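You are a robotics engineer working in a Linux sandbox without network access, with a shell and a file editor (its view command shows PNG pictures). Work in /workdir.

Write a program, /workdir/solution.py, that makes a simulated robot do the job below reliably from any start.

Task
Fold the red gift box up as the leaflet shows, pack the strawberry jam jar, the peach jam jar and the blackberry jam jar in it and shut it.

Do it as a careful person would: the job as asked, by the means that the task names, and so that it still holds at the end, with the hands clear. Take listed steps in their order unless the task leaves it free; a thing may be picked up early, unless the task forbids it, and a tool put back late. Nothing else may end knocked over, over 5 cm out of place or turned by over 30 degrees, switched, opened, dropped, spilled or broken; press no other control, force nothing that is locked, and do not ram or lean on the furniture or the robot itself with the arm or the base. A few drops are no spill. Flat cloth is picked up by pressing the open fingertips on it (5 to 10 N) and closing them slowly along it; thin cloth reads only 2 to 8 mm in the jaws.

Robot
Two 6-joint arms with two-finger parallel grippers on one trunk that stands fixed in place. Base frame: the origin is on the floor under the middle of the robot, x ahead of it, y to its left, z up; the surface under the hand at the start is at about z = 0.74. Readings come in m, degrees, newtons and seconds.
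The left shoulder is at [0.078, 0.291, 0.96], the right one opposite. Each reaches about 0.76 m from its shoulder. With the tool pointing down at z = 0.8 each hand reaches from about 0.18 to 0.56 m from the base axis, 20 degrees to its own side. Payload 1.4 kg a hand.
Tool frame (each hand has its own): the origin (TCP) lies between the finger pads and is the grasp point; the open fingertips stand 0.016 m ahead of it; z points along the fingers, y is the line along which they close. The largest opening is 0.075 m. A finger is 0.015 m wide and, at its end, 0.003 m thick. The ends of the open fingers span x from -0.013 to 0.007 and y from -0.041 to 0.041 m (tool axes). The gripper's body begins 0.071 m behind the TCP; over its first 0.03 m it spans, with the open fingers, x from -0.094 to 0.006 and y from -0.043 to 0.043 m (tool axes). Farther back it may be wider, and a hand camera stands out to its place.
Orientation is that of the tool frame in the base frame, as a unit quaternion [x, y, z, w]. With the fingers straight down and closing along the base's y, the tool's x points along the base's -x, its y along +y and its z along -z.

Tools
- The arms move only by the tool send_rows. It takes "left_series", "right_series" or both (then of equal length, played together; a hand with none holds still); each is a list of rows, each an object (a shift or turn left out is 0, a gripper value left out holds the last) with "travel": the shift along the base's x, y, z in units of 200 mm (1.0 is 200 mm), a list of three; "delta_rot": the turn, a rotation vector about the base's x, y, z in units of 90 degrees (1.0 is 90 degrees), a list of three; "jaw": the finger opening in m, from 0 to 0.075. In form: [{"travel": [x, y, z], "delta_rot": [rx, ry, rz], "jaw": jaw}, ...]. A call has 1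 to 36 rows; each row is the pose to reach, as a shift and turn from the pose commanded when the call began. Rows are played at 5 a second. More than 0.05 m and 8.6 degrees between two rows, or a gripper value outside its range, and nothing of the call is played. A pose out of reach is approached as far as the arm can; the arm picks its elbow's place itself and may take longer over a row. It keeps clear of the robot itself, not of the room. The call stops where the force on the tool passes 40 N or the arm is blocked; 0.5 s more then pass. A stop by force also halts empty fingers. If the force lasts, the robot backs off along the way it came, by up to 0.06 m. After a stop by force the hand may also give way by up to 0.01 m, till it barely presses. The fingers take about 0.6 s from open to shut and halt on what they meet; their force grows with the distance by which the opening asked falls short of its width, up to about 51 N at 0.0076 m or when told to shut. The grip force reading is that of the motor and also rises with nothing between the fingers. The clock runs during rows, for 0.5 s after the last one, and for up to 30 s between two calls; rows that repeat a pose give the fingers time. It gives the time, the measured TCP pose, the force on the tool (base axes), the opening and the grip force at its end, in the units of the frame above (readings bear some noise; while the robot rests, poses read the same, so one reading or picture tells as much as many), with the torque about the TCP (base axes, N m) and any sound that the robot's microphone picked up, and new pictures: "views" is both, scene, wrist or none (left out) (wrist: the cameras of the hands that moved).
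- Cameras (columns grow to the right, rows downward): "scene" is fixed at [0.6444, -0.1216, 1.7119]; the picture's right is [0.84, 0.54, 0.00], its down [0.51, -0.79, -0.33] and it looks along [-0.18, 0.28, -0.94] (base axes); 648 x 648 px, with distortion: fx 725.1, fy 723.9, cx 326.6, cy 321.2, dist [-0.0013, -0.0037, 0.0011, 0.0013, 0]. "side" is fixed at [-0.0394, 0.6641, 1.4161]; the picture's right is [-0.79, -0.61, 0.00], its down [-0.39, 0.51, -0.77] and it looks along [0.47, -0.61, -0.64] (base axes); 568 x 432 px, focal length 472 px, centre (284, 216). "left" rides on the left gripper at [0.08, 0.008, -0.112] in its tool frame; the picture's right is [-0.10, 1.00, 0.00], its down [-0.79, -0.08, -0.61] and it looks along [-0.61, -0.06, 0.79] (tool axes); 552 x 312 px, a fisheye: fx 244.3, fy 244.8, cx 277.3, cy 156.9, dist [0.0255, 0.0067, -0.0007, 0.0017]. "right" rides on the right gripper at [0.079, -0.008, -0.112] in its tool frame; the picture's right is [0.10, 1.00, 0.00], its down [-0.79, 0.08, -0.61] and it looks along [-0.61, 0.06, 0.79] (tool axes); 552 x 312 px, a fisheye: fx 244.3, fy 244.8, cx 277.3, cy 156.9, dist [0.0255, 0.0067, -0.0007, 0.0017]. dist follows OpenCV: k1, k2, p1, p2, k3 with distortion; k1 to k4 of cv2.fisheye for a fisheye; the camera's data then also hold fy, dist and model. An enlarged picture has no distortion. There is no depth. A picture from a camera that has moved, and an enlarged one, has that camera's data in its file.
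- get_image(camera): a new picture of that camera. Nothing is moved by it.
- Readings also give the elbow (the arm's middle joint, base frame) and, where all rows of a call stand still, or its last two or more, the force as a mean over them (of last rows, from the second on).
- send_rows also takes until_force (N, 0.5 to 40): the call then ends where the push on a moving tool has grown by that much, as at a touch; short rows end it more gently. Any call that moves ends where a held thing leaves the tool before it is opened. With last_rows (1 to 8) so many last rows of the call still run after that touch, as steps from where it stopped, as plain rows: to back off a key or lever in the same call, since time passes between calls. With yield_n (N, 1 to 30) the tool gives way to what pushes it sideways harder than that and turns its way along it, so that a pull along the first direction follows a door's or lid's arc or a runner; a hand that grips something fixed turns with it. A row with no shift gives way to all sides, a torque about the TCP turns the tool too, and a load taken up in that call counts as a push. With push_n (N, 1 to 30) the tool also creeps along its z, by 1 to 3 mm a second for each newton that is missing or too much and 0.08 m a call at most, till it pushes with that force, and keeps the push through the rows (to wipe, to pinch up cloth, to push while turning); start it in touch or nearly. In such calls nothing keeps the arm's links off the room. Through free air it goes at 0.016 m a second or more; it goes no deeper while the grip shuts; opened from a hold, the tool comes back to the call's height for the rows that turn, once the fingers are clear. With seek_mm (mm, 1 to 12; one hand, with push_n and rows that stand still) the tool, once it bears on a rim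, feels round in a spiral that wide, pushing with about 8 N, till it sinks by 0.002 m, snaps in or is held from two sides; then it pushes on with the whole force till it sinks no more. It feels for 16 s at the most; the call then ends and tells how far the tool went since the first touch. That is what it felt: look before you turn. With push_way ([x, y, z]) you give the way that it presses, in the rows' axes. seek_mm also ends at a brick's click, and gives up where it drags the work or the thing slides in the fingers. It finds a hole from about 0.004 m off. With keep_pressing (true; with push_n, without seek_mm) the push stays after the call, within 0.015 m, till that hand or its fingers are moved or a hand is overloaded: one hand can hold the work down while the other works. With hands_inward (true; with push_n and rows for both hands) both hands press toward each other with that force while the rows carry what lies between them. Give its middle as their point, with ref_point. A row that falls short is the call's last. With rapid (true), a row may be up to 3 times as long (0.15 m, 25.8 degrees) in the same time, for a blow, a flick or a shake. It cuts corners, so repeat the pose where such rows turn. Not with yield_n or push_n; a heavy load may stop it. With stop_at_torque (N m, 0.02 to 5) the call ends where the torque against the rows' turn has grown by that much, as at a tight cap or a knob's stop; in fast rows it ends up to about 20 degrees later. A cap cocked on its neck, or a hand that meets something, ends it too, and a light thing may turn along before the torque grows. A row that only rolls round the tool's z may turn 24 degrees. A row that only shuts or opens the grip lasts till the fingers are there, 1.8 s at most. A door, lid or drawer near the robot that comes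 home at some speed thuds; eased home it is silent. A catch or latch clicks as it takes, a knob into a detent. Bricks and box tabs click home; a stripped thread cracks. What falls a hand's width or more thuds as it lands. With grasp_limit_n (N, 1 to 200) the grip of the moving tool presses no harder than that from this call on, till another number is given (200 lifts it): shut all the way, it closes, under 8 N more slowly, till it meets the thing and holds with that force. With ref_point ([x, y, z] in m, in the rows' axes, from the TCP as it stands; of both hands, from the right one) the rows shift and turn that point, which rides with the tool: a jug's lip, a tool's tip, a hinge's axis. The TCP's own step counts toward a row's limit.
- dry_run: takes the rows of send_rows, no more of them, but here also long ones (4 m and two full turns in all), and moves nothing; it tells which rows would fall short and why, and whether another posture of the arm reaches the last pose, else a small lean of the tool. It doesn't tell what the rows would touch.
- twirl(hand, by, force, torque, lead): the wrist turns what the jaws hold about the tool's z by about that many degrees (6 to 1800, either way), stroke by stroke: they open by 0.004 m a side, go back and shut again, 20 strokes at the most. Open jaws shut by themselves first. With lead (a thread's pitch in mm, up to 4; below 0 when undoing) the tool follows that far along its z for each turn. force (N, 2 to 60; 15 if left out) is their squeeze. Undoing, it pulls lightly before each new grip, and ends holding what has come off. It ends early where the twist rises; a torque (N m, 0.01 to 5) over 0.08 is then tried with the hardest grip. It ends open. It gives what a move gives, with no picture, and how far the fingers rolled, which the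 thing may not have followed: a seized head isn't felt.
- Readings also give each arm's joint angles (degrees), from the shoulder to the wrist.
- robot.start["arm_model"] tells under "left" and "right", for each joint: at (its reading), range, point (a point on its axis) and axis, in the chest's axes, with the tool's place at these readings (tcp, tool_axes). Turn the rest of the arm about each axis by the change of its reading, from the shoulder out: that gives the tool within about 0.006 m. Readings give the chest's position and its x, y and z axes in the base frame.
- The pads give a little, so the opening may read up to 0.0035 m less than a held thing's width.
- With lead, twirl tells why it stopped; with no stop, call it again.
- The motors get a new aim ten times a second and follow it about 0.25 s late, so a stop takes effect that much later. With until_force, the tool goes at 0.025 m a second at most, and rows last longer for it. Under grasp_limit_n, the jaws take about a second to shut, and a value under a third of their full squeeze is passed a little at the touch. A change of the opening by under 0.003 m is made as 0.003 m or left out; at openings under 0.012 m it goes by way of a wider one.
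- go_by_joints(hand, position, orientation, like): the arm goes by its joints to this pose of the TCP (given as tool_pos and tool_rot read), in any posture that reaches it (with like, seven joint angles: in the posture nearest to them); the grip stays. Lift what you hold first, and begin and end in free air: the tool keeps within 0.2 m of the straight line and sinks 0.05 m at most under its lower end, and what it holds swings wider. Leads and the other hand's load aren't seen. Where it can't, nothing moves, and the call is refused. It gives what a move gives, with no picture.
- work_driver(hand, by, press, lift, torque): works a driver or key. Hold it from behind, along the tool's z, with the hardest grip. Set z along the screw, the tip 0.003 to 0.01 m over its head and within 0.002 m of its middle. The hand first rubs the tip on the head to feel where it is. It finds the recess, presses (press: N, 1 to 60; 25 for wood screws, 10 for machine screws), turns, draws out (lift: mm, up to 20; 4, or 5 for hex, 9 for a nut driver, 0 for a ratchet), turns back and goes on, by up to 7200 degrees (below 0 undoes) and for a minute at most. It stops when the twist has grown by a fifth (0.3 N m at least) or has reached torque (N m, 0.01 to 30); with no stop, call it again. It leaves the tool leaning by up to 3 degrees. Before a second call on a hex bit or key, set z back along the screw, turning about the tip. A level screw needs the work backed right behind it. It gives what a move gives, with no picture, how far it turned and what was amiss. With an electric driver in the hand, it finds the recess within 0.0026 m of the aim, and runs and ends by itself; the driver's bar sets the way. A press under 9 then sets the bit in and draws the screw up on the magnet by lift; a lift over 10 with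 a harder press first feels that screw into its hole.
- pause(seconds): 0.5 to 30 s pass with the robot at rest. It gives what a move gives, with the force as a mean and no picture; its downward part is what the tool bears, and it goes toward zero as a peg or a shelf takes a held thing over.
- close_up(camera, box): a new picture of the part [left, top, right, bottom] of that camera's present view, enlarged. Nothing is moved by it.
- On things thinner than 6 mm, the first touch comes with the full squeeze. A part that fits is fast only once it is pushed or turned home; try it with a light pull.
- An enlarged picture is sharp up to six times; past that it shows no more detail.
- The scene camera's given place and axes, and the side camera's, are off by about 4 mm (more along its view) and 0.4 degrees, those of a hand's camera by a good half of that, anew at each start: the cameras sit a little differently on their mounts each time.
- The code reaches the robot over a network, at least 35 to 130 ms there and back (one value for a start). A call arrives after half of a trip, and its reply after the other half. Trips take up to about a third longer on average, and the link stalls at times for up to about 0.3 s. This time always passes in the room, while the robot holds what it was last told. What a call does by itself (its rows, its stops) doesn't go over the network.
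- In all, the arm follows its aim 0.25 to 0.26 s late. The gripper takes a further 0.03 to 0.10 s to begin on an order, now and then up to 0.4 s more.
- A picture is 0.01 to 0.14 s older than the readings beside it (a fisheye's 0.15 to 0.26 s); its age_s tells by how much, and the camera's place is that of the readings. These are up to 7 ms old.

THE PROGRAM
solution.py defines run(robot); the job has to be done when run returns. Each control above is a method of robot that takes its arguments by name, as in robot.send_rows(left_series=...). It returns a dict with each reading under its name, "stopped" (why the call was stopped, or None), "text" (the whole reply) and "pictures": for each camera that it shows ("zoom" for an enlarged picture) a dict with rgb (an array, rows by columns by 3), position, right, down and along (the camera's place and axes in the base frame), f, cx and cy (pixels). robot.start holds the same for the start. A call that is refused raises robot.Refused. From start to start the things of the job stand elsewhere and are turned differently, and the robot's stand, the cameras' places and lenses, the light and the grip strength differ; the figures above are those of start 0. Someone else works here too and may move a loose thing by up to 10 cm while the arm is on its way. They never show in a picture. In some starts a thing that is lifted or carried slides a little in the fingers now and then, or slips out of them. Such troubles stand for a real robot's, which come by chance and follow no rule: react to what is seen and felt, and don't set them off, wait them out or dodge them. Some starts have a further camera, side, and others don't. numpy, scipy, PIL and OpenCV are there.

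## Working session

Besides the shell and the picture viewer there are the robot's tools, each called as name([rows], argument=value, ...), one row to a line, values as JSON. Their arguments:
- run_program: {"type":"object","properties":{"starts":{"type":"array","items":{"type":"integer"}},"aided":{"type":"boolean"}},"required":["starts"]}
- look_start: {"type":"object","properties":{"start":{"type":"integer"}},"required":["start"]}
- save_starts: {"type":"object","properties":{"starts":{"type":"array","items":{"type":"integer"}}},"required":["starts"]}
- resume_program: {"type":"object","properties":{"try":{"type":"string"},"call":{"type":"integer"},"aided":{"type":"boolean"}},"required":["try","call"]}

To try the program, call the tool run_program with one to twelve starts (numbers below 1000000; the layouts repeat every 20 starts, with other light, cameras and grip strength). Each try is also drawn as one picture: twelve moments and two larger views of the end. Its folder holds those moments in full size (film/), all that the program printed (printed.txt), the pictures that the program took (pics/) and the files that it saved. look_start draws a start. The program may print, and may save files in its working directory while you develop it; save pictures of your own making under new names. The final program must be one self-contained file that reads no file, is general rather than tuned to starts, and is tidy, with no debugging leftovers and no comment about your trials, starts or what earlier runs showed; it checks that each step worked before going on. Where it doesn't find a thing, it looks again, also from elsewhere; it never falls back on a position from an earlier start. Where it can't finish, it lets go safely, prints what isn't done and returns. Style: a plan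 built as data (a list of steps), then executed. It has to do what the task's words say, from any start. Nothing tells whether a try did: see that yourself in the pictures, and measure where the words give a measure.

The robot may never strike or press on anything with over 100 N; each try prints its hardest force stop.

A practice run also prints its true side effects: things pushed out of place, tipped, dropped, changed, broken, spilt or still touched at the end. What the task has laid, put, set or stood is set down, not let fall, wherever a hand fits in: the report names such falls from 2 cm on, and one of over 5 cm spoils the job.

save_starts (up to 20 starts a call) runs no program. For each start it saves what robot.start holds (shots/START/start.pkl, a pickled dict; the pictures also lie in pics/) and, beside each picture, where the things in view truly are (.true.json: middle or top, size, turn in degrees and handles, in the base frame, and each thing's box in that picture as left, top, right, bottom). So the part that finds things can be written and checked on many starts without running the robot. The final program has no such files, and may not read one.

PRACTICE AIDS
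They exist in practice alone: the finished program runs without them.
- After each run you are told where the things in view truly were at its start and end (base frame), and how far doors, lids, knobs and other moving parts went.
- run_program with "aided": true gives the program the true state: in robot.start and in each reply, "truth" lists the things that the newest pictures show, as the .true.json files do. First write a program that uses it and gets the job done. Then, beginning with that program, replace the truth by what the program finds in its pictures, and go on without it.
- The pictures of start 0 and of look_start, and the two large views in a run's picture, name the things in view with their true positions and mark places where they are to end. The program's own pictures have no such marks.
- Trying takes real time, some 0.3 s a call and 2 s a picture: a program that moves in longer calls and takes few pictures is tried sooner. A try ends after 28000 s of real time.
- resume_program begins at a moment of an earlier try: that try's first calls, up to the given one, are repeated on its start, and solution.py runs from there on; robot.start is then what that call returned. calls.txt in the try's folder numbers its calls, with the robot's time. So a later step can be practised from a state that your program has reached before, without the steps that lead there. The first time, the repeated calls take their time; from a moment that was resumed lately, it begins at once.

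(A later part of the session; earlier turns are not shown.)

View /tmp/m0.png

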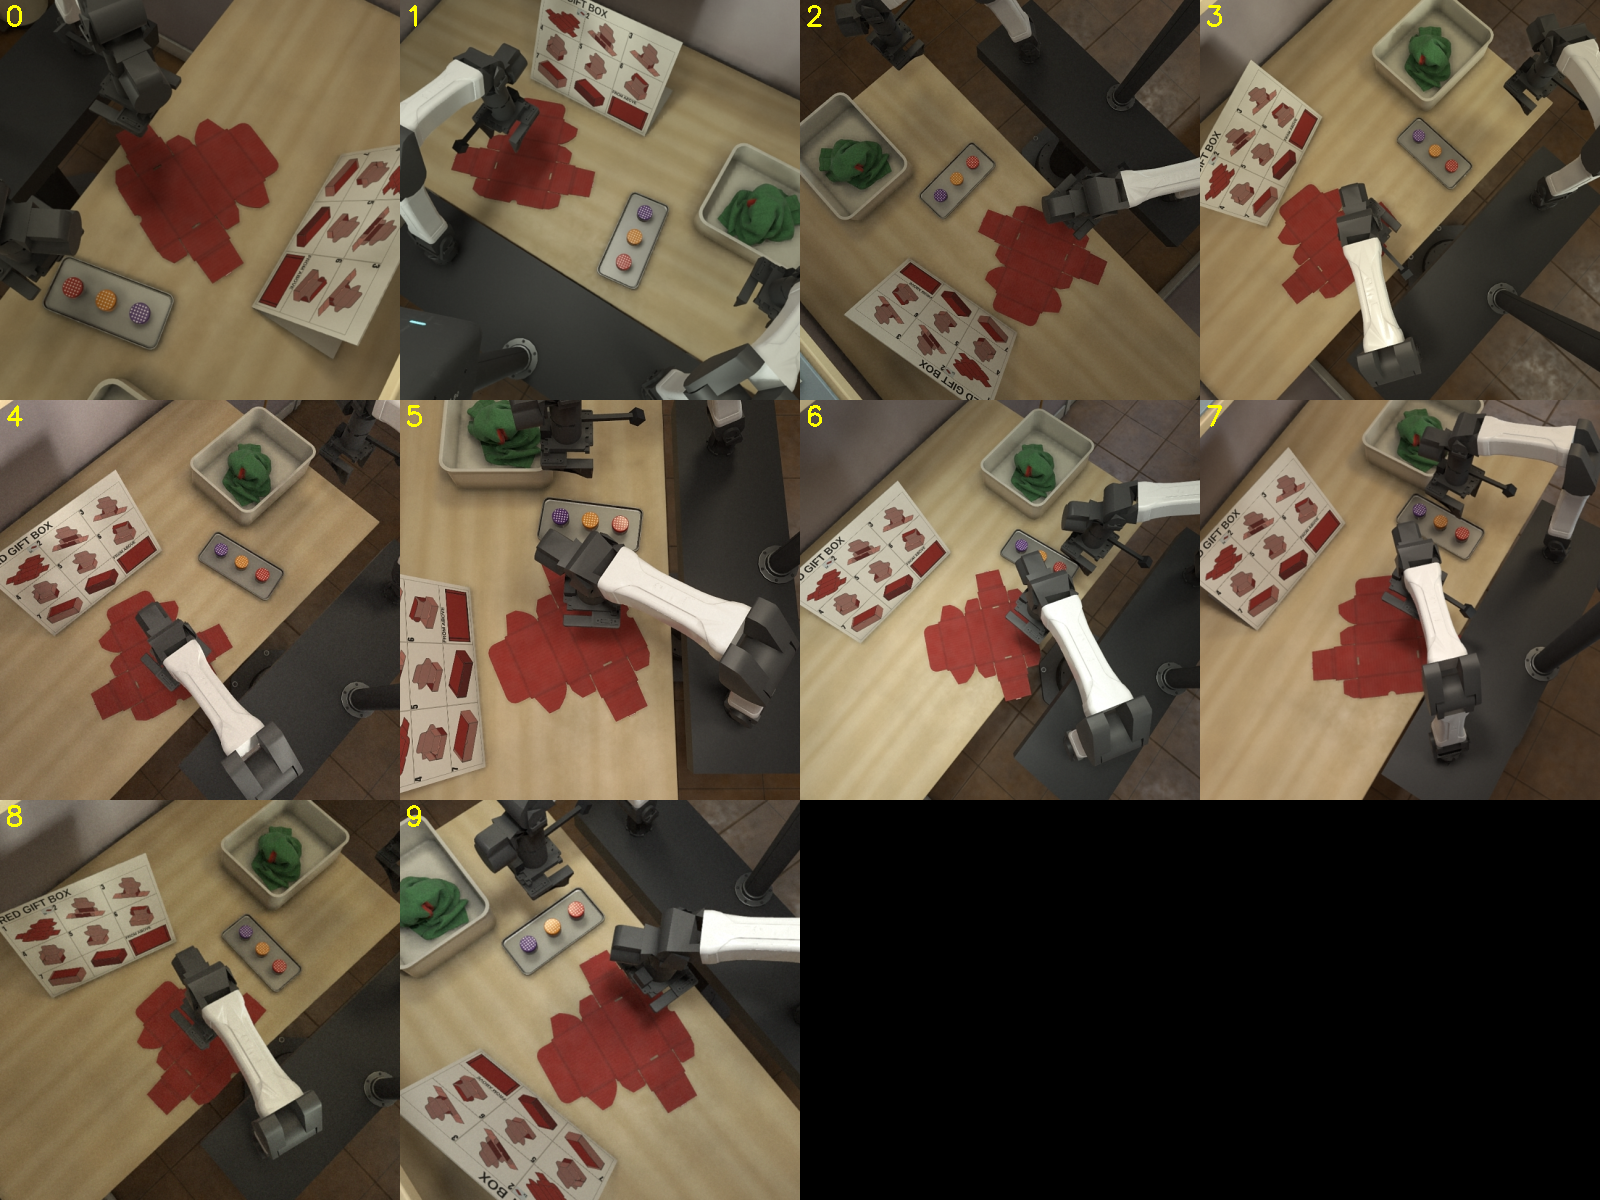

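View /tmp/m10.png

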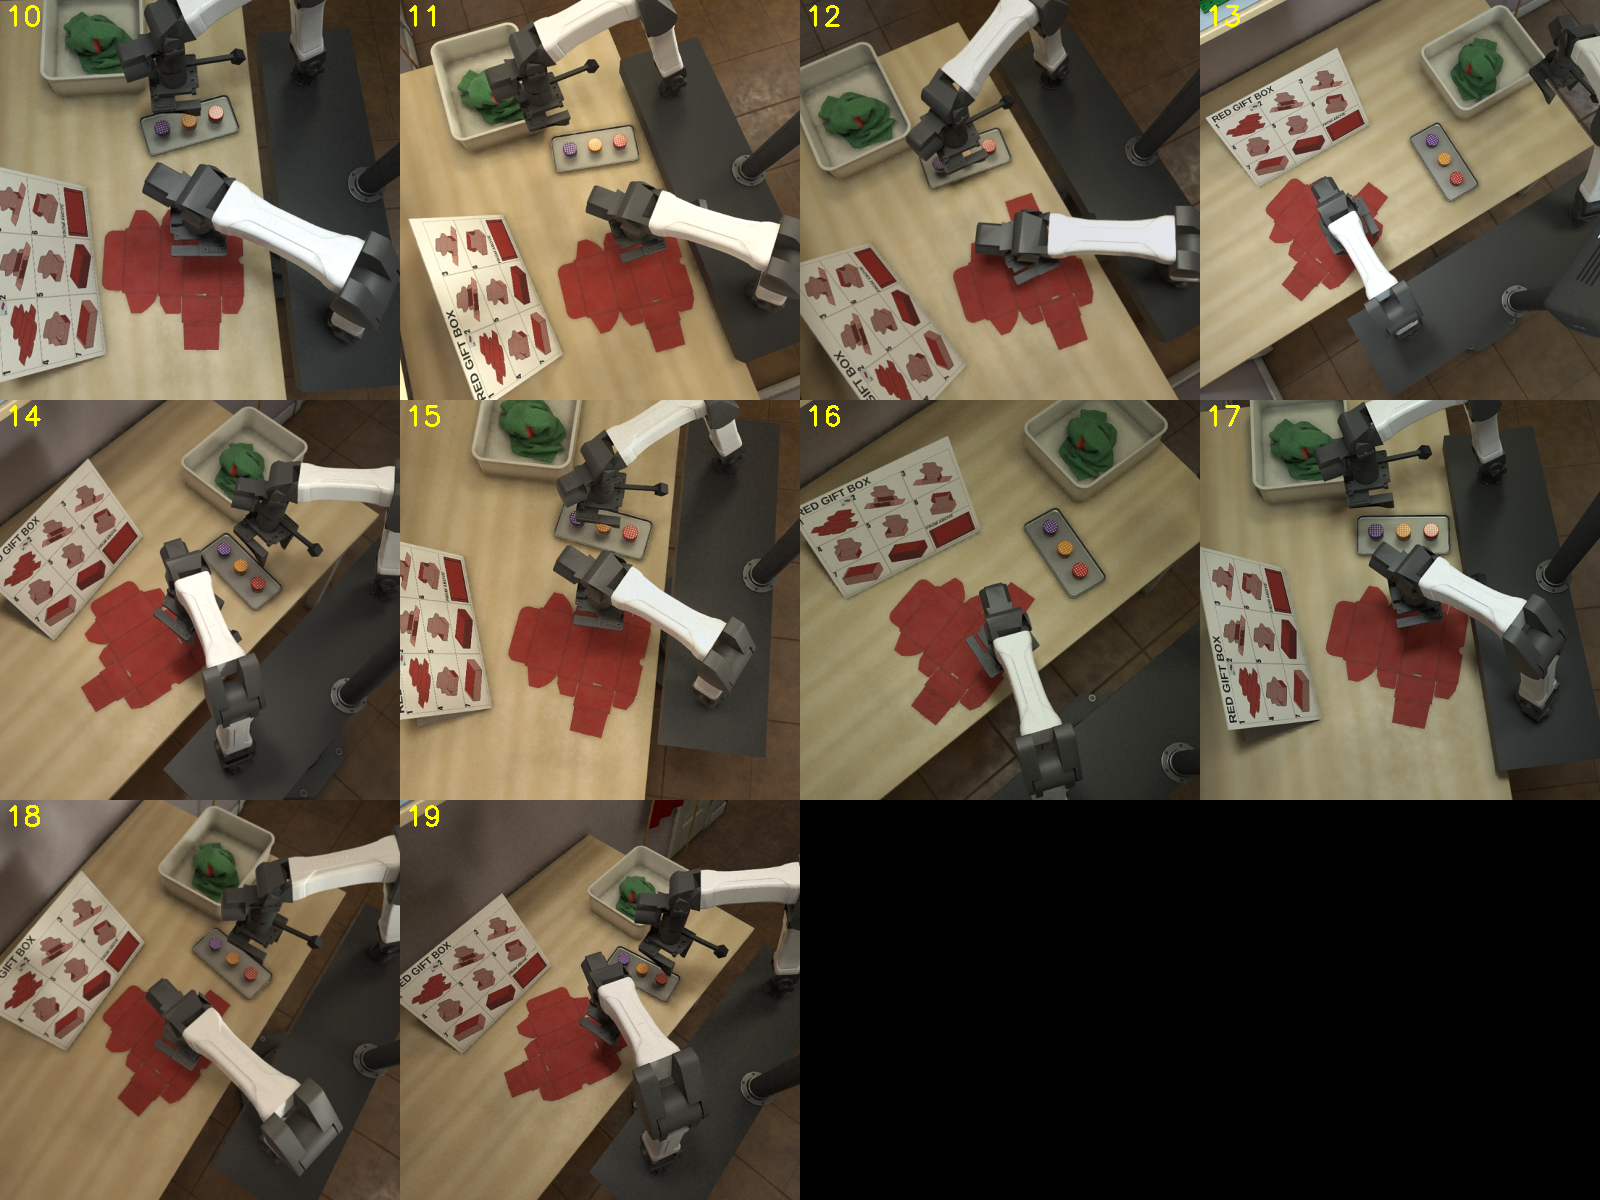

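```bash
cd /workdir; python3 - <<'E'
import json,pickle,numpy as np
names=set()
for i in range(20):
    T={}
    for c in ['scene','left','right','side']:
        try:
            for t in json.load(open(f'/workdir/shots/{i}/pics/000_{c}.true.json'))['things']: T[t['name']]=t
        except Exception as e: print('no',c)
    d=pickle.load(open(f'/workdir/shots/{i}/start.pkl','rb'))
    names|=set(T)
    b=T['red gift box']; p=T['peach jam jar']
    print(i,b['centre'],b['yaw'],p['centre'],p['yaw'],d['left_tool_pos'],d['right_tool_pos'],d['pictures']['side']['position'], [ (n,t.get('centre')) for n,t in T.items() if 'gift' not in n and 'jar' not in n])
print(names)
# hinge geometry in the box frame
G={}
for i in range(20):
    T={}
    for c in ['scene','left','right','side']:
        for t in json.load(open(f'/workdir/shots/{i}/pics/000_{c}.true.json'))['things']: T[t['name']]=t
    b=T['red gift box']; a=np.radians(b['yaw']); R=np.array([[np.cos(a),np.sin(a),0],[-np.sin(a),np.cos(a),0],[0,0,1]])
    for n,t in T.items():
        if 'moves' in t:
            c=np.array(b['centre']); c[2]=0.74
            G.setdefault(n,[]).append(np.r_[R@(t['centre']-c),R@(t['pivot']-c),R@t['axis'],R@(t['handles'][0]-c) if 'handles' in t else [0,0,0],t['shut_open']])
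np.set_printoptions(precision=4,suppress=True,linewidth=200)
for n,g in sorted(G.items()): print(f'{n[13:]:20s}',len(g),np.mean(g,0))
E
```

```text
0 [0.411, 0.134, 0.741] -24.0 [0.424, -0.141, 0.761] -77.0 [0.2957, 0.1584, 1.0133] [0.3051, -0.1311, 0.9997] [-0.0394  0.6641  1.4161] []
1 [0.367, 0.307, 0.741] -71.0 [0.358, -0.079, 0.761] -83.0 [0.3545, 0.3098, 0.9517] [0.2994, -0.3929, 0.9504] [0.1566 0.7198 1.6006] []
2 [0.44, 0.172, 0.741] -67.0 [0.493, -0.178, 0.761] -86.0 [0.3068, 0.1312, 1.0023] [0.3242, -0.5223, 0.953] [0.1497 0.6401 1.4567] []
3 [0.404, 0.246, 0.741] -96.0 [0.405, -0.214, 0.761] -90.0 [0.3108, 0.1147, 0.9819] [0.2693, -0.4553, 0.972] [-0.287   0.5481  1.8522] []
4 [0.374, 0.302, 0.741] -106.0 [0.44, -0.095, 0.761] -78.0 [0.2974, 0.2591, 0.9506] [0.3715, -0.4507, 0.9522] [-0.005  -0.4119  1.6795] []
5 [0.366, 0.132, 0.741] -64.0 [0.371, -0.143, 0.761] -98.0 [0.319, 0.1061, 0.9523] [0.37, -0.2093, 0.9521] [-0.3423  0.6541  1.7285] []
6 [0.411, 0.182, 0.741] -36.0 [0.47, -0.092, 0.761] -83.0 [0.3043, 0.1338, 0.9843] [0.315, -0.1055, 0.9531] [-0.0101  0.724   1.4144] []
7 [0.313, 0.168, 0.741] -142.0 [0.393, -0.263, 0.761] -91.0 [0.2641, 0.0601, 1.0052] [0.3164, -0.2348, 0.9874] [0.2645 0.6739 1.4781] []
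8 [0.329, 0.254, 0.741] -86.0 [0.448, -0.077, 0.761] -91.0 [0.3196, 0.2306, 1.0211] [0.2936, -0.4148, 0.9787] [ 0.8762 -0.9291  1.7352] []
9 [0.36, 0.082, 0.741] -97.0 [0.372, -0.246, 0.761] -89.0 [0.2696, 0.0476, 0.9536] [0.3172, -0.2805, 0.9522] [-0.3481  0.6267  1.7212] []
10 [0.349, 0.135, 0.741] -94.0 [0.357, -0.235, 0.761] -77.0 [0.3151, 0.1097, 0.9815] [0.3393, -0.2003, 0.9519] [ 0.0327 -1.346   1.762 ] []
11 [0.285, 0.156, 0.741] -94.0 [0.308, -0.237, 0.761] -99.0 [0.2652, 0.0574, 0.955] [0.3796, -0.2844, 0.9529] [-0.0976  0.6388  1.9384] []
12 [0.316, 0.144, 0.741] -98.0 [0.367, -0.243, 0.761] -97.0 [0.323, 0.0928, 0.953] [0.3495, -0.1813, 0.9526] [ 0.071  -1.0279  1.5489] []
13 [0.398, 0.353, 0.741] -70.0 [0.436, -0.077, 0.761] -91.0 [0.3041, 0.2945, 0.9972] [0.3864, -0.43, 0.9446] [-0.0094  0.8233  1.4099] [('washing basket', [0.65, -0.36, 0.79]), ('green t-shirt', [0.653, -0.351, 0.776])]
14 [0.408, 0.237, 0.741] -102.0 [0.412, -0.129, 0.761] -96.0 [0.2924, 0.1598, 1.0102] [0.3094, -0.1209, 0.9973] [0.0892 0.7489 1.4878] []
15 [0.315, 0.221, 0.741] -97.0 [0.359, -0.12, 0.761] -100.0 [0.2925, 0.1608, 1.0184] [0.3186, -0.0913, 0.9528] [-0.1407  0.621   1.4596] []
16 [0.472, 0.194, 0.741] -76.0 [0.538, -0.172, 0.761] -98.0 [0.3575, 0.1714, 0.9518] [0.3311, -0.5173, 0.9532] [-1.4138 -1.5289  2.311 ] []
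17 [0.286, 0.102, 0.741] -108.0 [0.3, -0.206, 0.761] -96.0 [0.2673, 0.0555, 0.9519] [0.3315, -0.2135, 0.9838] [ 0.0839 -1.3436  1.772 ] []
18 [0.41, 0.24, 0.741] -96.0 [0.419, -0.091, 0.761] -101.0 [0.3238, 0.2252, 0.9528] [0.3225, -0.0819, 0.9543] [ 0.7194 -0.3258  1.5356] []
19 [0.416, 0.233, 0.741] -115.0 [0.433, -0.147, 0.761] -82.0 [0.3054, 0.1356, 0.9523] [0.3137, -0.1096, 0.9785] [ 0.6456 -0.878   1.5757] []
{'tasting jar tray', 'red gift box tuck flap', 'red gift box lid', 'red gift box right inner wall', 'red gift box right lid wing', 'red gift box left inner wall', 'red gift box inside', 'red gift box left wall top', 'peach jam jar', 'red gift box left front ear', 'red gift box back wall', 'green t-shirt', 'red gift box left outer wall', 'red gift box left lid wing', 'red gift box', 'red gift box right outer wall', 'red gift box left back ear', 'washing basket', 'red gift box right front ear', 'red gift box front wall', 'strawberry jam jar', 'blackberry jam jar', 'red gift box right back ear', 'red gift box right wall top'}
back wall            20 [ 0.0001  0.0756  0.001  -0.      0.0466  0.001   0.9986 -0.0004  0.      0.      0.      0.     90.      0.    ]
front wall           20 [-0.0001 -0.0752  0.001  -0.0001 -0.0466  0.001  -0.9986  0.0004  0.      0.      0.      0.     90.      0.    ]
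left back ear        10 [-0.1075  0.074   0.001  -0.0874  0.0764  0.001   0.0022  0.9988  0.     -0.1217  0.0703  0.001  90.      0.    ]
left front ear       17 [-0.1075 -0.0739  0.001  -0.0874 -0.0762  0.001  -0.      0.9986  0.     -0.1217 -0.0702  0.001  90.      0.    ]
left inner wall      4 [-0.1842  0.0009  0.001  -0.1558  0.0008  0.001   0.0034  0.9976  0.     -0.2049  0.0007  0.001  90.      0.    ]
left lid wing        1 [-0.0994  0.1495  0.001  -0.0793  0.1486  0.001   0.0044  0.9981  0.     -0.12    0.1589  0.001  90.      0.    ]
left outer wall      14 [-0.1199  0.      0.001  -0.0905 -0.0001  0.001   0.0001  0.9983  0.      0.      0.      0.     90.      0.    ]
left wall top        8 [-0.1523  0.0005  0.001  -0.1488  0.0003  0.001   0.0025  0.9972  0.      0.      0.      0.     90.      0.    ]
lid                  10 [-0.0001  0.1493  0.001  -0.0002  0.1044  0.001   0.9989  0.0003  0.      0.      0.      0.     90.      0.    ]
right back ear       16 [ 0.1077  0.0739  0.001   0.0875  0.0761  0.001   0.0004 -0.9988  0.      0.122   0.0702  0.001  90.      0.    ]
right front ear      20 [ 0.1073 -0.074   0.001   0.0873 -0.0764  0.001  -0.0004 -0.9986  0.      0.1219 -0.0703  0.001  90.      0.    ]
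right inner wall     16 [ 0.1839 -0.0001  0.001   0.1556 -0.0001  0.001   0.0004 -0.9991  0.      0.2047 -0.0001  0.001  90.      0.    ]
right lid wing       9 [ 0.1002  0.149   0.001   0.0794  0.1477  0.001   0.0016 -0.9989  0.      0.1204  0.158   0.001  90.      0.    ]
right outer wall     19 [ 0.12   -0.0001  0.001   0.0908 -0.0001  0.001  -0.0002 -0.9986  0.      0.      0.      0.     90.      0.    ]
right wall top       19 [ 0.1523 -0.0002  0.001   0.1489  0.      0.001  -0.0002 -0.9986  0.      0.      0.      0.     90.      0.    ]
tuck flap            1 [ 0.0015  0.2196  0.001   0.001   0.1946  0.001   0.9981 -0.0057  0.      0.0015  0.2374  0.001  90.      0.    ]
```

```bash
cd /workdir; cat > solution.py <<'E'
import numpy as np, cv2, pickle
def run(robot):
    print([k for k in dir(robot) if not k.startswith('_')])
    t=robot.start.get('truth')
    print(type(t), t)
    def save(n,r,c='zoom'):
        p=r['pictures'][c]
        cv2.imwrite(n+'.png',p['rgb'][:,:,::-1]); pickle.dump(p,open(n+'.pkl','wb'))
        print(n,p['rgb'].shape,{k:v for k,v in p.items() if k!='rgb'})
    r=robot.send_rows(left_series=[{'travel':[-0.02*i,0.12*i,0]} for i in range(1,12)],views='both')
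    print(r['text'])
    save('a_scene',r,'scene')
    save('leaf',robot.close_up(camera='scene',box=[0,60,300,360]))
    for i,b in enumerate([[0,150,130,280],[80,100,210,230],[60,200,190,330],[150,130,290,270]]):
        save(f'leaf{i}',robot.close_up(camera='scene',box=b))
    save('blank',robot.close_up(camera='scene',box=[130,270,400,540]))
E
```

```text
(no output)
```

run_program(starts=[16], aided=true)

```text
start 16: the program ran to its end; ended at 3 s after 7 calls; force stops 0; side effects: none; picture: runs/002_start16/film.png
truly, at the start (base frame, m): red gift box middle [0.472, 0.194, 0.741], turned -76.0 degrees; strawberry jam jar middle [0.463, -0.161, 0.761], turned -98.0 degrees; red gift box inside top [0.476, 0.195, 0.743], turned -76.0 degrees; peach jam jar middle [0.538, -0.172, 0.761], turned -98.0 degrees; blackberry jam jar middle [0.612, -0.182, 0.761], turned -98.0 degrees; red gift box front wall middle [0.399, 0.176, 0.741], turned to 0.0 degrees (shut 90.0, open 0.0); red gift box left front ear middle [0.375, 0.28, 0.741], turned to -0.0 degrees (shut 90.0, open 0.0); red gift box right front ear middle [0.426, 0.072, 0.741], turned to -0.0 degrees (shut 90.0, open 0.0); red gift box left outer wall middle [0.444, 0.31, 0.741], turned to -0.0 degrees (shut 90.0, open 0.0); red gift box right outer wall middle [0.501, 0.077, 0.741], turned to -0.0 degrees (shut 90.0, open 0.0); red gift box left wall top middle [0.436, 0.342, 0.741], turned to -0.0 degrees (shut 90.0, open 0.0); red gift box back wall middle [0.546, 0.212, 0.741], turned to -0.0 degrees (shut 90.0, open 0.0); red gift box right wall top middle [0.509, 0.046, 0.741], turned to -0.0 degrees (shut 90.0, open 0.0); red gift box left inner wall middle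 [0.428, 0.372, 0.741], turned to -0.0 degrees (shut 90.0, open 0.0); red gift box left back ear middle [0.518, 0.316, 0.741], turned to 0.0 degrees (shut 90.0, open 0.0); red gift box right inner wall middle [0.516, 0.015, 0.741], turned to -0.0 degrees (shut 90.0, open 0.0)
truly, at the end (base frame, m): red gift box middle [0.472, 0.194, 0.741], turned -76.0 degrees; strawberry jam jar middle [0.463, -0.161, 0.761], turned -98.0 degrees; red gift box inside top [0.476, 0.195, 0.743], turned -76.0 degrees; peach jam jar middle [0.538, -0.172, 0.761], turned -98.0 degrees; blackberry jam jar middle [0.612, -0.182, 0.761], turned -98.0 degrees; red gift box left inner wall middle [0.428, 0.372, 0.741], turned to -0.0 degrees (shut 90.0, open 0.0); red gift box left wall top middle [0.436, 0.342, 0.741], turned to -0.0 degrees (shut 90.0, open 0.0); red gift box left front ear middle [0.375, 0.28, 0.741], turned to -0.0 degrees (shut 90.0, open 0.0); red gift box left outer wall middle [0.444, 0.31, 0.741], turned to -0.0 degrees (shut 90.0, open 0.0); red gift box left back ear middle [0.518, 0.316, 0.741], turned to 0.0 degrees (shut 90.0, open 0.0); red gift box front wall middle [0.399, 0.176, 0.741], turned to 0.0 degrees (shut 90.0, open 0.0); red gift box left lid wing middle [0.593, 0.327, 0.741], turned to 0.0 degrees (shut 90.0, open 0.0); red gift box back wall middle [0.546, 0.212, 0.741], turned to -0.0 degrees (shut 90.0, open 0.0); red gift box lid middle [0.617, 0.229, 0.741], turned to -0.0 degrees (shut 90.0, open 0.0); red gift box right front ear middle [0.426, 0.072, 0.741], turned to -0.0 degrees (shut 90.0, open 0.0); tasting jar tray middle [0.538, -0.172, 0.746], turned -98.0 degrees
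truly, parts that move: red gift box front wall turns from 90 (shut) to 0 (open) degrees: 0 at the start, 0 to 0 on the way, 0 at the end; red gift box left front ear turns from 90 (shut) to 0 (open) degrees: -0 at the start, -0 to -0 on the way, -0 at the end; red gift box right front ear turns from 90 (shut) to 0 (open) degrees: -0 at the start, -0 to -0 on the way, -0 at the end; red gift box left outer wall turns from 90 (shut) to 0 (open) degrees: -0 at the start, -0 to -0 on the way, -0 at the end; red gift box right outer wall turns from 90 (shut) to 0 (open) degrees: -0 at the start, -0 to -0 on the way, -0 at the end; red gift box left wall top turns from 90 (shut) to 0 (open) degrees: -0 at the start, -0 to -0 on the way, -0 at the end; red gift box back wall turns from 90 (shut) to 0 (open) degrees: -0 at the start, -0 to -0 on the way, -0 at the end; red gift box right wall top turns from 90 (shut) to 0 (open) degrees: -0 at the start, -0 to -0 on the way, -0 at the end
]
left_finger_gap: 0.0749
left_grasp_force: 0.1
left_joint angles: [-24.0, 10.3, 0.0, 99.6, 70.0, 90.8, -22.9]
left_elbow: [0.1213, 0.3269, 1.2199]
right_tool_pos: [0.3312, -0.5173, 0.9532]
right_tool_rot: [0.006, 1.0, -0.006, 0.004]
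right_wrist_force: [0.1, -0.2, 0.0]
right_torque: [0.01, 0.01, -0.02]
right_finger_gap: 0.0749
right_grasp_force: 0.2
right_joint angles: [-34.5, 24.0, 0.0, 81.4, 73.8, 90.3, -33.8]
right_elbow: [0.165, -0.372, 1.2008]
left joints allow a turn about the tool's z of: [90.0, -150.0]
chest position: [0.0, -0.0001, 0.96]
chest axes: [[1.0, 0.0, 0.0], [0.0, 1.0, 0.0], [0.0, 0.0, 1.0]]
a_scene (648, 648, 3) {'position': array([0.1955, 0.3235, 2.1167]), 'right': array([-0.6218, -0.7832,  0.    ]), 'down': array([-0.7456,  0.5919, -0.3062]), 'along': array([ 0.2398, -0.1904, -0.952 ]), 'f': 860.3, 'cx': 326.6, 'cy': 321.2, 'fy': 858.9, 'dist': array([-0.0013, -0.0037,  0.0011,  0.0013,  0.    ]), 'model': 'radial', 'age_s': 0.094}
leaf (648, 648, 3) {'position': array([0.1955, 0.3235, 2.1167]), 'right': array([-0.6218, -0.7832,  0.    ]), 'down': array([-0.7456,  0.5919, -0.3062]), 'along': array([ 0.2398, -0.1904, -0.952 ]), 'f': 1850.4, 'cx': 704.8, 'cy': 564.3, 'age_s': 0.051}
leaf0 (648, 648, 3) {'position': array([0.1955, 0.3235, 2.1167]), 'right': array([-0.6218, -0.7832,  0.    ]), 'down': array([-0.7456,  0.5919, -0.3062]), 'along': array([ 0.2398, -0.1904, -0.952 ]), 'f': 4268.5, 'cx': 1624.4, 'cy': 853.2, 'age_s': 0.064}
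leaf1 (648, 648, 3) {'position': array([0.1955, 0.3235, 2.1167]), 'right': array([-0.6218, -0.7832,  0.    ]), 'down': array([-0.7456,  0.5919, -0.3062]), 'along': array([ 0.2398, -0.1904, -0.952 ]), 'f': 4268.5, 'cx': 1226.6, 'cy': 1101.6, 'age_s': 0.068}
leaf2 (648, 648, 3) {'position': array([0.1955, 0.3235, 2.1167]), 'right': array([-0.6218, -0.7832,  0.    ]), 'down': array([-0.7456,  0.5919, -0.3062]), 'along': array([ 0.2398, -0.1904, -0.952 ]), 'f': 4273.8, 'cx': 1326.9, 'cy': 604.4, 'age_s': 0.082}
leaf3 (648, 648, 3) {'position': array([0.1955, 0.3235, 2.1167]), 'right': array([-0.6218, -0.7832,  0.    ]), 'down': array([-0.7456,  0.5919, -0.3062]), 'along': array([ 0.2398, -0.1904, -0.952 ]), 'f': 3967.3, 'cx': 816.2, 'cy': 884.4, 'age_s': 0.039}
blank (648, 648, 3) {'position': array([0.1955, 0.3235, 2.1167]), 'right': array([-0.6218, -0.7832,  0.    ]), 'down': array([-0.7456,  0.5919, -0.3062]), 'along': array([ 0.2398, -0.1904, -0.952 ]), 'f': 2061.2, 'cx': 471.7, 'cy': 123.0, 'age_s': 0.062}
```

```bash
cd /workdir; ls -R runs/002_start16; head -c 1500 runs/002_start16/printed.txt; cat runs/002_start16/calls.txt; python3 -c "
import cv2,numpy as np,glob
d='runs/002_start16/'
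import os
f=lambda n: cv2.imread(glob.glob(d+'**/'+n+'.png',recursive=True)[0])
cv2.imwrite('/tmp/a.png',np.vstack([np.hstack([f('leaf0'),f('leaf1')]),np.hstack([f('leaf2'),f('leaf3')])]))
cv2.imwrite('/tmp/b.png',np.hstack([f('leaf'),f('blank')]))
"
```

```text
runs/002_start16:
a_scene.pkl
a_scene.png
blank.pkl
blank.png
calls.txt
film
film.png
leaf.pkl
leaf.png
leaf0.pkl
leaf0.png
leaf1.pkl
leaf1.png
leaf2.pkl
leaf2.png
leaf3.pkl
leaf3.png
pics
printed.txt
solution.py

runs/002_start16/film:
00_0s.png
01_0s.png
02_0s.png
03_3s.png
04_3s.png
05_3s.png
06_3s.png
07_3s.png
08_3s.png
09_3s.png
10_3s.png
11_3s.png

runs/002_start16/pics:
000_left.json
000_left.png
000_right.json
000_right.png
000_scene.json
000_scene.png
000_side.json
000_side.png
001_left.json
001_left.png
001_scene.json
001_scene.png
002_zoom.json
002_zoom.png
003_zoom.json
003_zoom.png
004_zoom.json
004_zoom.png
005_zoom.json
005_zoom.png
006_zoom.json
006_zoom.png
007_zoom.json
007_zoom.png
['Refused', 'start']
<class 'list'> [{'name': 'red gift box', 'centre': [0.472, 0.194, 0.741], 'size': [0.181, 0.093, 0.003], 'yaw': -76.0, 'tilt': 0, 'foot_top_z': [0.74, 0.743]}, {'name': 'strawberry jam jar', 'centre': [0.463, -0.161, 0.761], 'size': [0.042, 0.042, 0.035], 'yaw': -98.0, 'tilt': 0, 'foot_top_z': [0.744, 0.779]}, {'name': 'red gift box inside', 'top': [0.476, 0.195, 0.743], 'size': [0.137, 0.066], 'yaw': -76.0}, {'name': 'peach jam jar', 'centre': [0.538, -0.172, 0.761], 'size': [0.042, 0.042, 0.035], 'yaw': -98.0, 'tilt': 0, 'foot_top_z': [0.744, 0.779]}, {'name': 'blackberry jam jar', 'centre': [0.612, -0.182, 0.761], 'size': [0.042, 0.042, 0.035], 'yaw': -98.0, 'tilt': 0, 'foot_top_z': [0.744, 0.779]}, {'name': 'red gift box front wall', 'centre': [0.399, 0.176, 0.741], 'moves': 'turns', 'axis':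 [-0.24, 0.97, 0.0], 'pivot': [0.427, 0.183, 0.741], 'now': 0.0, 'shut_open': [90.0, 0.0]}, {'name': 'red gift box left front ear', 'centre': [0.375, 0.28, 0.741], 'handles': [[0.375, 0.295, 0.741]], 'moves': 'turns', 'axis': [0.97, 0.24, 0.0], 'pivot': [0.377, 0.26, 0.741], 'now': -0.0, 'shut_open': [90.0, 0.0]}, {'name': 'red gift box right front ear', 'centre': [0.426, 0.072, 0.741], 'handles': [[0.433, 0.058, 0.741]], 'moves': 'turns', 'axis': [-0.97, -0.24, 0.0], 'pivot': [0.419, 0.091, 0.741], 'now': -0.0, 'shut_open': [90.0, 0.0]}, {'name': 'red gift box left outer wall', 'centre': [0.444, 0.31, 0.741], 'moves': 'turns', 'axis': [0.97, 0.24, 0.0], 'pivot': [1 2.8 s send_rows
2 2.9 s close_up
3 2.9 s close_up
4 3.0 s close_up
5 3.1 s close_up
6 3.2 s close_up
7 3.3 s close_up
```

View /tmp/a.png

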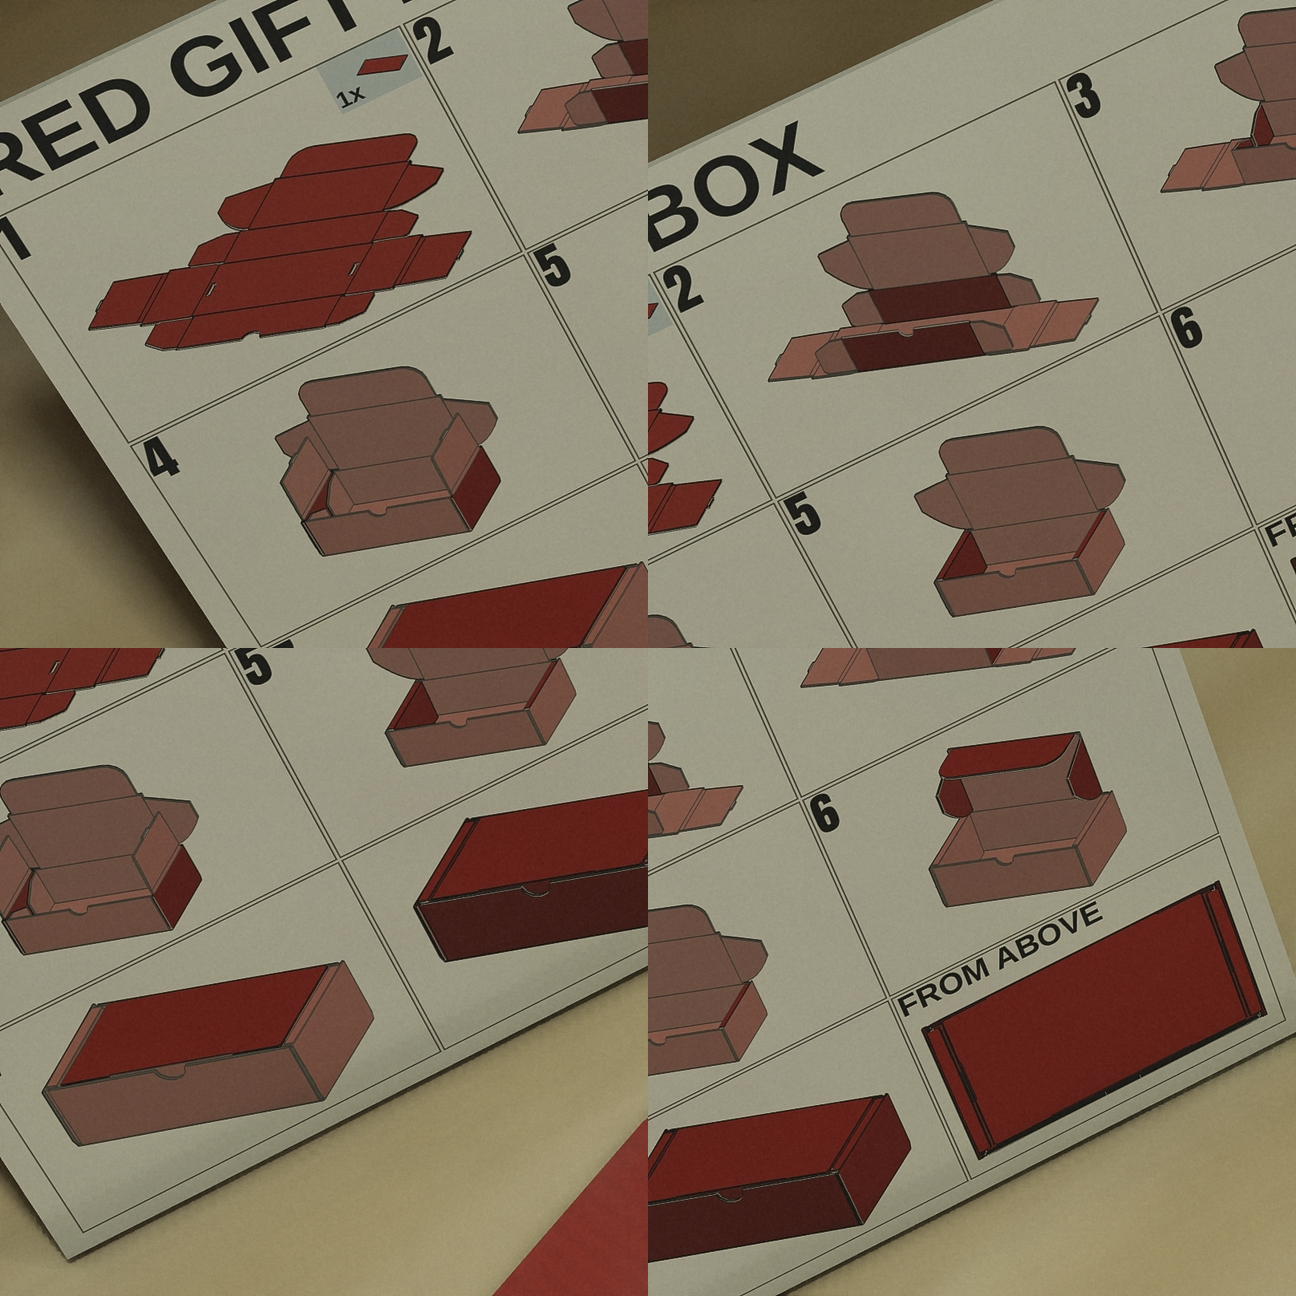

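View /tmp/b.png

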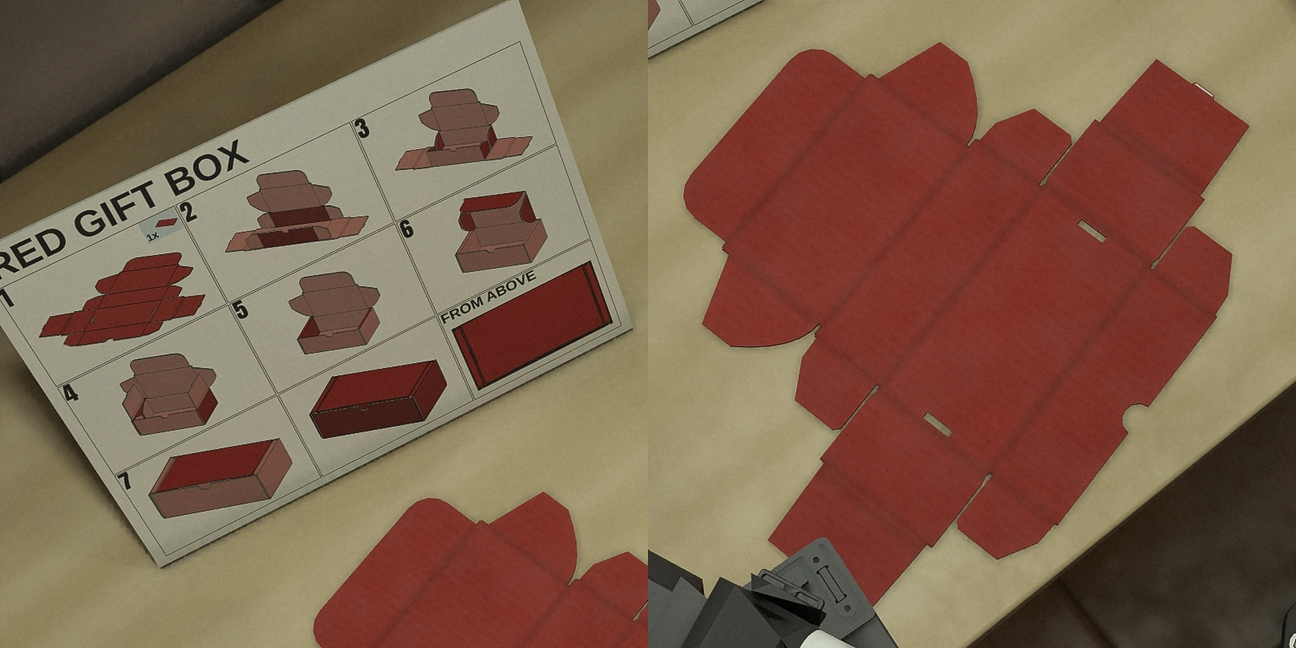

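```bash
cd /workdir; pip list 2>/dev/null | head -40; which gcc g++ cc; mkdir -p dev
cat > solution.py <<'E'
import numpy as np, cv2, pickle
from scipy.spatial.transform import Rotation as Rot
def proj(p,X):
    d=np.atleast_2d(X)-p['position']; z=d@p['along']
    return np.c_[p['cx']+p['f']*(d@p['right'])/z,p['cy']+p['f']*(d@p['down'])/z]
def run(robot):
    def save(n,r,c='zoom'):
        p=r['pictures'][c]
        cv2.imwrite(n+'.png',p['rgb'][:,:,::-1]); pickle.dump((p,{k:v for k,v in r.items() if k!='pictures'}),open(n+'.pkl','wb'))
    P=robot.start['pictures']
    def zoom(n,cam,X,half):
        u=proj(P[cam],X)[0]; 
        save(n,robot.close_up(camera=cam,box=[int(u[0]-half),int(u[1]-half),int(u[0]+half),int(u[1]+half)]))
    r=robot.send_rows(left_series=[{'travel':[-0.06*i,0.14*i,0]} for i in range(1,12)])
    b=[t for t in robot.start['truth'] if t['name']=='red gift box'][0]
    a=np.radians(b['yaw']); R=np.array([[np.cos(a),-np.sin(a),0],[np.sin(a),np.cos(a),0],[0,0,1]])
    for i,q in enumerate([(0.16,0),(0.07,-0.06),(0.07,0.07),(0.07,0.19),(-0.16,0),(-0.07,-0.06),(-0.07,0.07),(-0.07,0.19)]):
        zoom(f'b{i}','scene',R@[q[0],q[1],0]+b['centre'],62)
    zoom('ball','scene',R@[0,0.06,0]+b['centre'],150)
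    zoom('jars','scene',np.array([0.538,-0.172,0.76]),80)
    D=Rot.from_quat([0,1,0,0])
    k=0
    for rv,jaw in [((0,0,0),0.075),((0,-80,0),0.075),((0,-80,0),0.0),('r',0.0),('l',0.0)]:
        if rv=='r': o=Rot.from_euler('x',85,degrees=True)*Rot.from_euler('y',-80,degrees=True)*D
        elif rv=='l': o=Rot.from_euler('x',-85,degrees=True)*Rot.from_euler('y',-80,degrees=True)*D
        else: o=Rot.from_rotvec(rv,degrees=True)*D
        try:
            r=robot.go_by_joints(hand='left',position=[0.5,0.2,0.92],orientation=list(o.as_quat()))
        except robot.Refused as e:
            print(e); continue
        r=robot.send_rows(left_series=[{'jaw':jaw}]*3,views='wrist')
        print(r['left_tool_pos'],r['left_tool_rot'],r['left_joint angles'],r['left_finger_gap'])
        save(f'w{k}',r,'left')
        X=np.array(r['left_tool_pos'])+Rot.from_quat(r['left_tool_rot']).apply([-0.02,0,-0.06])
        zoom(f'g{k}','scene',X,85); k+=1
E
```

```text
which: no gcc in (/usr/local/sbin:/usr/local/bin:/usr/sbin:/usr/bin:/sbin:/bin)
which: no g++ in (/usr/local/sbin:/usr/local/bin:/usr/sbin:/usr/bin:/sbin:/bin)
which: no cc in (/usr/local/sbin:/usr/local/bin:/usr/sbin:/usr/bin:/sbin:/bin)
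```

run_program(starts=[16], aided=true)

```text
start 16: the program ran to its end; ended at 11 s after 22 calls; force stops 0; side effects: none; picture: runs/003_start16/film.png
truly, at the start (base frame, m): red gift box middle [0.472, 0.194, 0.741], turned -76.0 degrees; strawberry jam jar middle [0.463, -0.161, 0.761], turned -98.0 degrees; red gift box inside top [0.476, 0.195, 0.743], turned -76.0 degrees; peach jam jar middle [0.538, -0.172, 0.761], turned -98.0 degrees; blackberry jam jar middle [0.612, -0.182, 0.761], turned -98.0 degrees; red gift box front wall middle [0.399, 0.176, 0.741], turned to 0.0 degrees (shut 90.0, open 0.0); red gift box left front ear middle [0.375, 0.28, 0.741], turned to -0.0 degrees (shut 90.0, open 0.0); red gift box right front ear middle [0.426, 0.072, 0.741], turned to -0.0 degrees (shut 90.0, open 0.0); red gift box left outer wall middle [0.444, 0.31, 0.741], turned to -0.0 degrees (shut 90.0, open 0.0); red gift box right outer wall middle [0.501, 0.077, 0.741], turned to -0.0 degrees (shut 90.0, open 0.0); red gift box left wall top middle [0.436, 0.342, 0.741], turned to -0.0 degrees (shut 90.0, open 0.0); red gift box back wall middle [0.546, 0.212, 0.741], turned to -0.0 degrees (shut 90.0, open 0.0); red gift box right wall top middle [0.509, 0.046, 0.741], turned to -0.0 degrees (shut 90.0, open 0.0); red gift box left inner wall middle [0.428, 0.372, 0.741], turned to -0.0 degrees (shut 90.0, open 0.0); red gift box left back ear middle [0.518, 0.316, 0.741], turned to 0.0 degrees (shut 90.0, open 0.0); red gift box right inner wall middle [0.516, 0.015, 0.741], turned to -0.0 degrees (shut 90.0, open 0.0)
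truly, at the end (base frame, m): red gift box middle [0.472, 0.194, 0.741], turned -76.0 degrees; strawberry jam jar middle [0.463, -0.161, 0.761], turned -98.0 degrees; red gift box inside top [0.476, 0.195, 0.743], turned -76.0 degrees; peach jam jar middle [0.538, -0.172, 0.761], turned -98.0 degrees; blackberry jam jar middle [0.612, -0.182, 0.761], turned -98.0 degrees; red gift box back wall middle [0.546, 0.212, 0.741], turned to -0.0 degrees (shut 90.0, open 0.0); red gift box front wall middle [0.399, 0.176, 0.741], turned to 0.0 degrees (shut 90.0, open 0.0); red gift box left outer wall middle [0.444, 0.31, 0.741], turned to -0.0 degrees (shut 90.0, open 0.0); red gift box left back ear middle [0.518, 0.316, 0.741], turned to 0.0 degrees (shut 90.0, open 0.0); red gift box right outer wall middle [0.501, 0.077, 0.741], turned to -0.0 degrees (shut 90.0, open 0.0); red gift box left front ear middle [0.375, 0.28, 0.741], turned to -0.0 degrees (shut 90.0, open 0.0); red gift box right back ear middle [0.57, 0.107, 0.741], turned to 0.0 degrees (shut 90.0, open 0.0); red gift box lid middle [0.617, 0.229, 0.741], turned to -0.0 degrees (shut 90.0, open 0.0); red gift box right front ear middle [0.426, 0.072, 0.741], turned to -0.0 degrees (shut 90.0, open 0.0); red gift box left wall top middle [0.436, 0.342, 0.741], turned to -0.0 degrees (shut 90.0, open 0.0); red gift box right wall top middle [0.509, 0.046, 0.741], turned to -0.0 degrees (shut 90.0, open 0.0)
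truly, parts that move: red gift box front wall turns from 90 (shut) to 0 (open) degrees: 0 at the start, 0 to 0 on the way, 0 at the end; red gift box left front ear turns from 90 (shut) to 0 (open) degrees: -0 at the start, -0 to -0 on the way, -0 at the end; red gift box right front ear turns from 90 (shut) to 0 (open) degrees: -0 at the start, -0 to -0 on the way, -0 at the end; red gift box left outer wall turns from 90 (shut) to 0 (open) degrees: -0 at the start, -0 to -0 on the way, -0 at the end; red gift box right outer wall turns from 90 (shut) to 0 (open) degrees: -0 at the start, -0 to -0 on the way, -0 at the end; red gift box left wall top turns from 90 (shut) to 0 (open) degrees: -0 at the start, -0 to -0 on the way, -0 at the end; red gift box back wall turns from 90 (shut) to 0 (open) degrees: -0 at the start, -0 to -0 on the way, -0 at the end; red gift box right wall top turns from 90 (shut) to 0 (open) degrees: -0 at the start, -0 to -0 on the way, -0 at the end
it found no way there; nothing moved
[0.5027, 0.1986, 0.9267] [0.006, 0.764, 0.0, 0.645] [19.4, 14.0, 0.0, 144.2, -57.9, 108.7, 2.9] 0.0749
[0.5025, 0.1986, 0.9258] [0.005, 0.764, 0.0, 0.645] [19.4, 14.1, 0.0, 144.2, -58.0, 108.7, 2.9] 0.0
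[0.4991, 0.2023, 0.9189] [0.44, 0.567, 0.514, 0.471] [30.8, 37.0, 0.0, 139.2, -84.0, 130.4, -83.8] 0.0
it found no way there; nothing moved
```

```bash
cd /workdir; cat > dev/mont.py <<'E'
import sys,cv2,numpy as np
# mont.py out cols size files...
out,cols,size=sys.argv[1],int(sys.argv[2]),int(sys.argv[3])
ims=[]
for f in sys.argv[4:]:
    im=cv2.imread(f)
    if im is None: continue
    im=np.clip(255*(im/255.)**0.75,0,255).astype(np.uint8)
    s=size/im.shape[1]; im=cv2.resize(im,None,fx=s,fy=s,interpolation=cv2.INTER_AREA if s<1 else cv2.INTER_CUBIC)
    cv2.putText(im,f.split('/')[-1][:-4],(3,16),0,0.5,(0,255,255),1); ims.append(im)
rows=[]
for r in range(0,len(ims),cols):
    g=ims[r:r+cols]; h=max(i.shape[0] for i in g)
    row=np.zeros((h,size*cols,3),np.uint8)
    for j,i in enumerate(g): row[:i.shape[0],j*size:j*size+min(size,i.shape[1])]=i[:,:size]
    rows.append(row)
cv2.imwrite(out,np.vstack(rows))
E
d=runs/003_start16; python3 dev/mont.py /tmp/a.png 3 500 $d/g0.png $d/g1.png $d/g2.png $d/w0.png $d/w1.png $d/jars.png
python3 - <<'E'
import pickle,cv2,numpy as np
d='/workdir/runs/003_start16/'
a=np.radians(-76); R=np.array([[np.cos(a),-np.sin(a),0],[np.sin(a),np.cos(a),0],[0,0,1]]); c=np.array([0.472,0.194,0.7425])
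s=0.0003
xs=np.arange(-0.23,0.23,s); ys=np.arange(0.26,-0.12,-s)
X,Y=np.meshgrid(xs,ys); W=np.stack([X,Y,0*X],-1)@R.T+c
out=None
for n in ['ball']+[f'b{i}' for i in range(8)]:
    p,_=pickle.load(open(d+n+'.pkl','rb'))
    q=W-p['position']; z=q@p['along']; u=(p['cx']+p['f']*(q@p['right'])/z).astype('f4'); v=(p['cy']+p['f']*(q@p['down'])/z).astype('f4')
    im=cv2.remap(p['rgb'],u,v,cv2.INTER_CUBIC); m=(u>3)&(u<644)&(v>3)&(v<644)
    if out is None: out=im
    else: out[m]=im[m]
out=np.clip(255*(out/255.)**0.75,0,255).astype('u1')
cv2.imwrite('/workdir/dev/ortho.png',out[:,:,::-1]); print(out.shape)
E
```

```text
(1267, 1534, 3)
```

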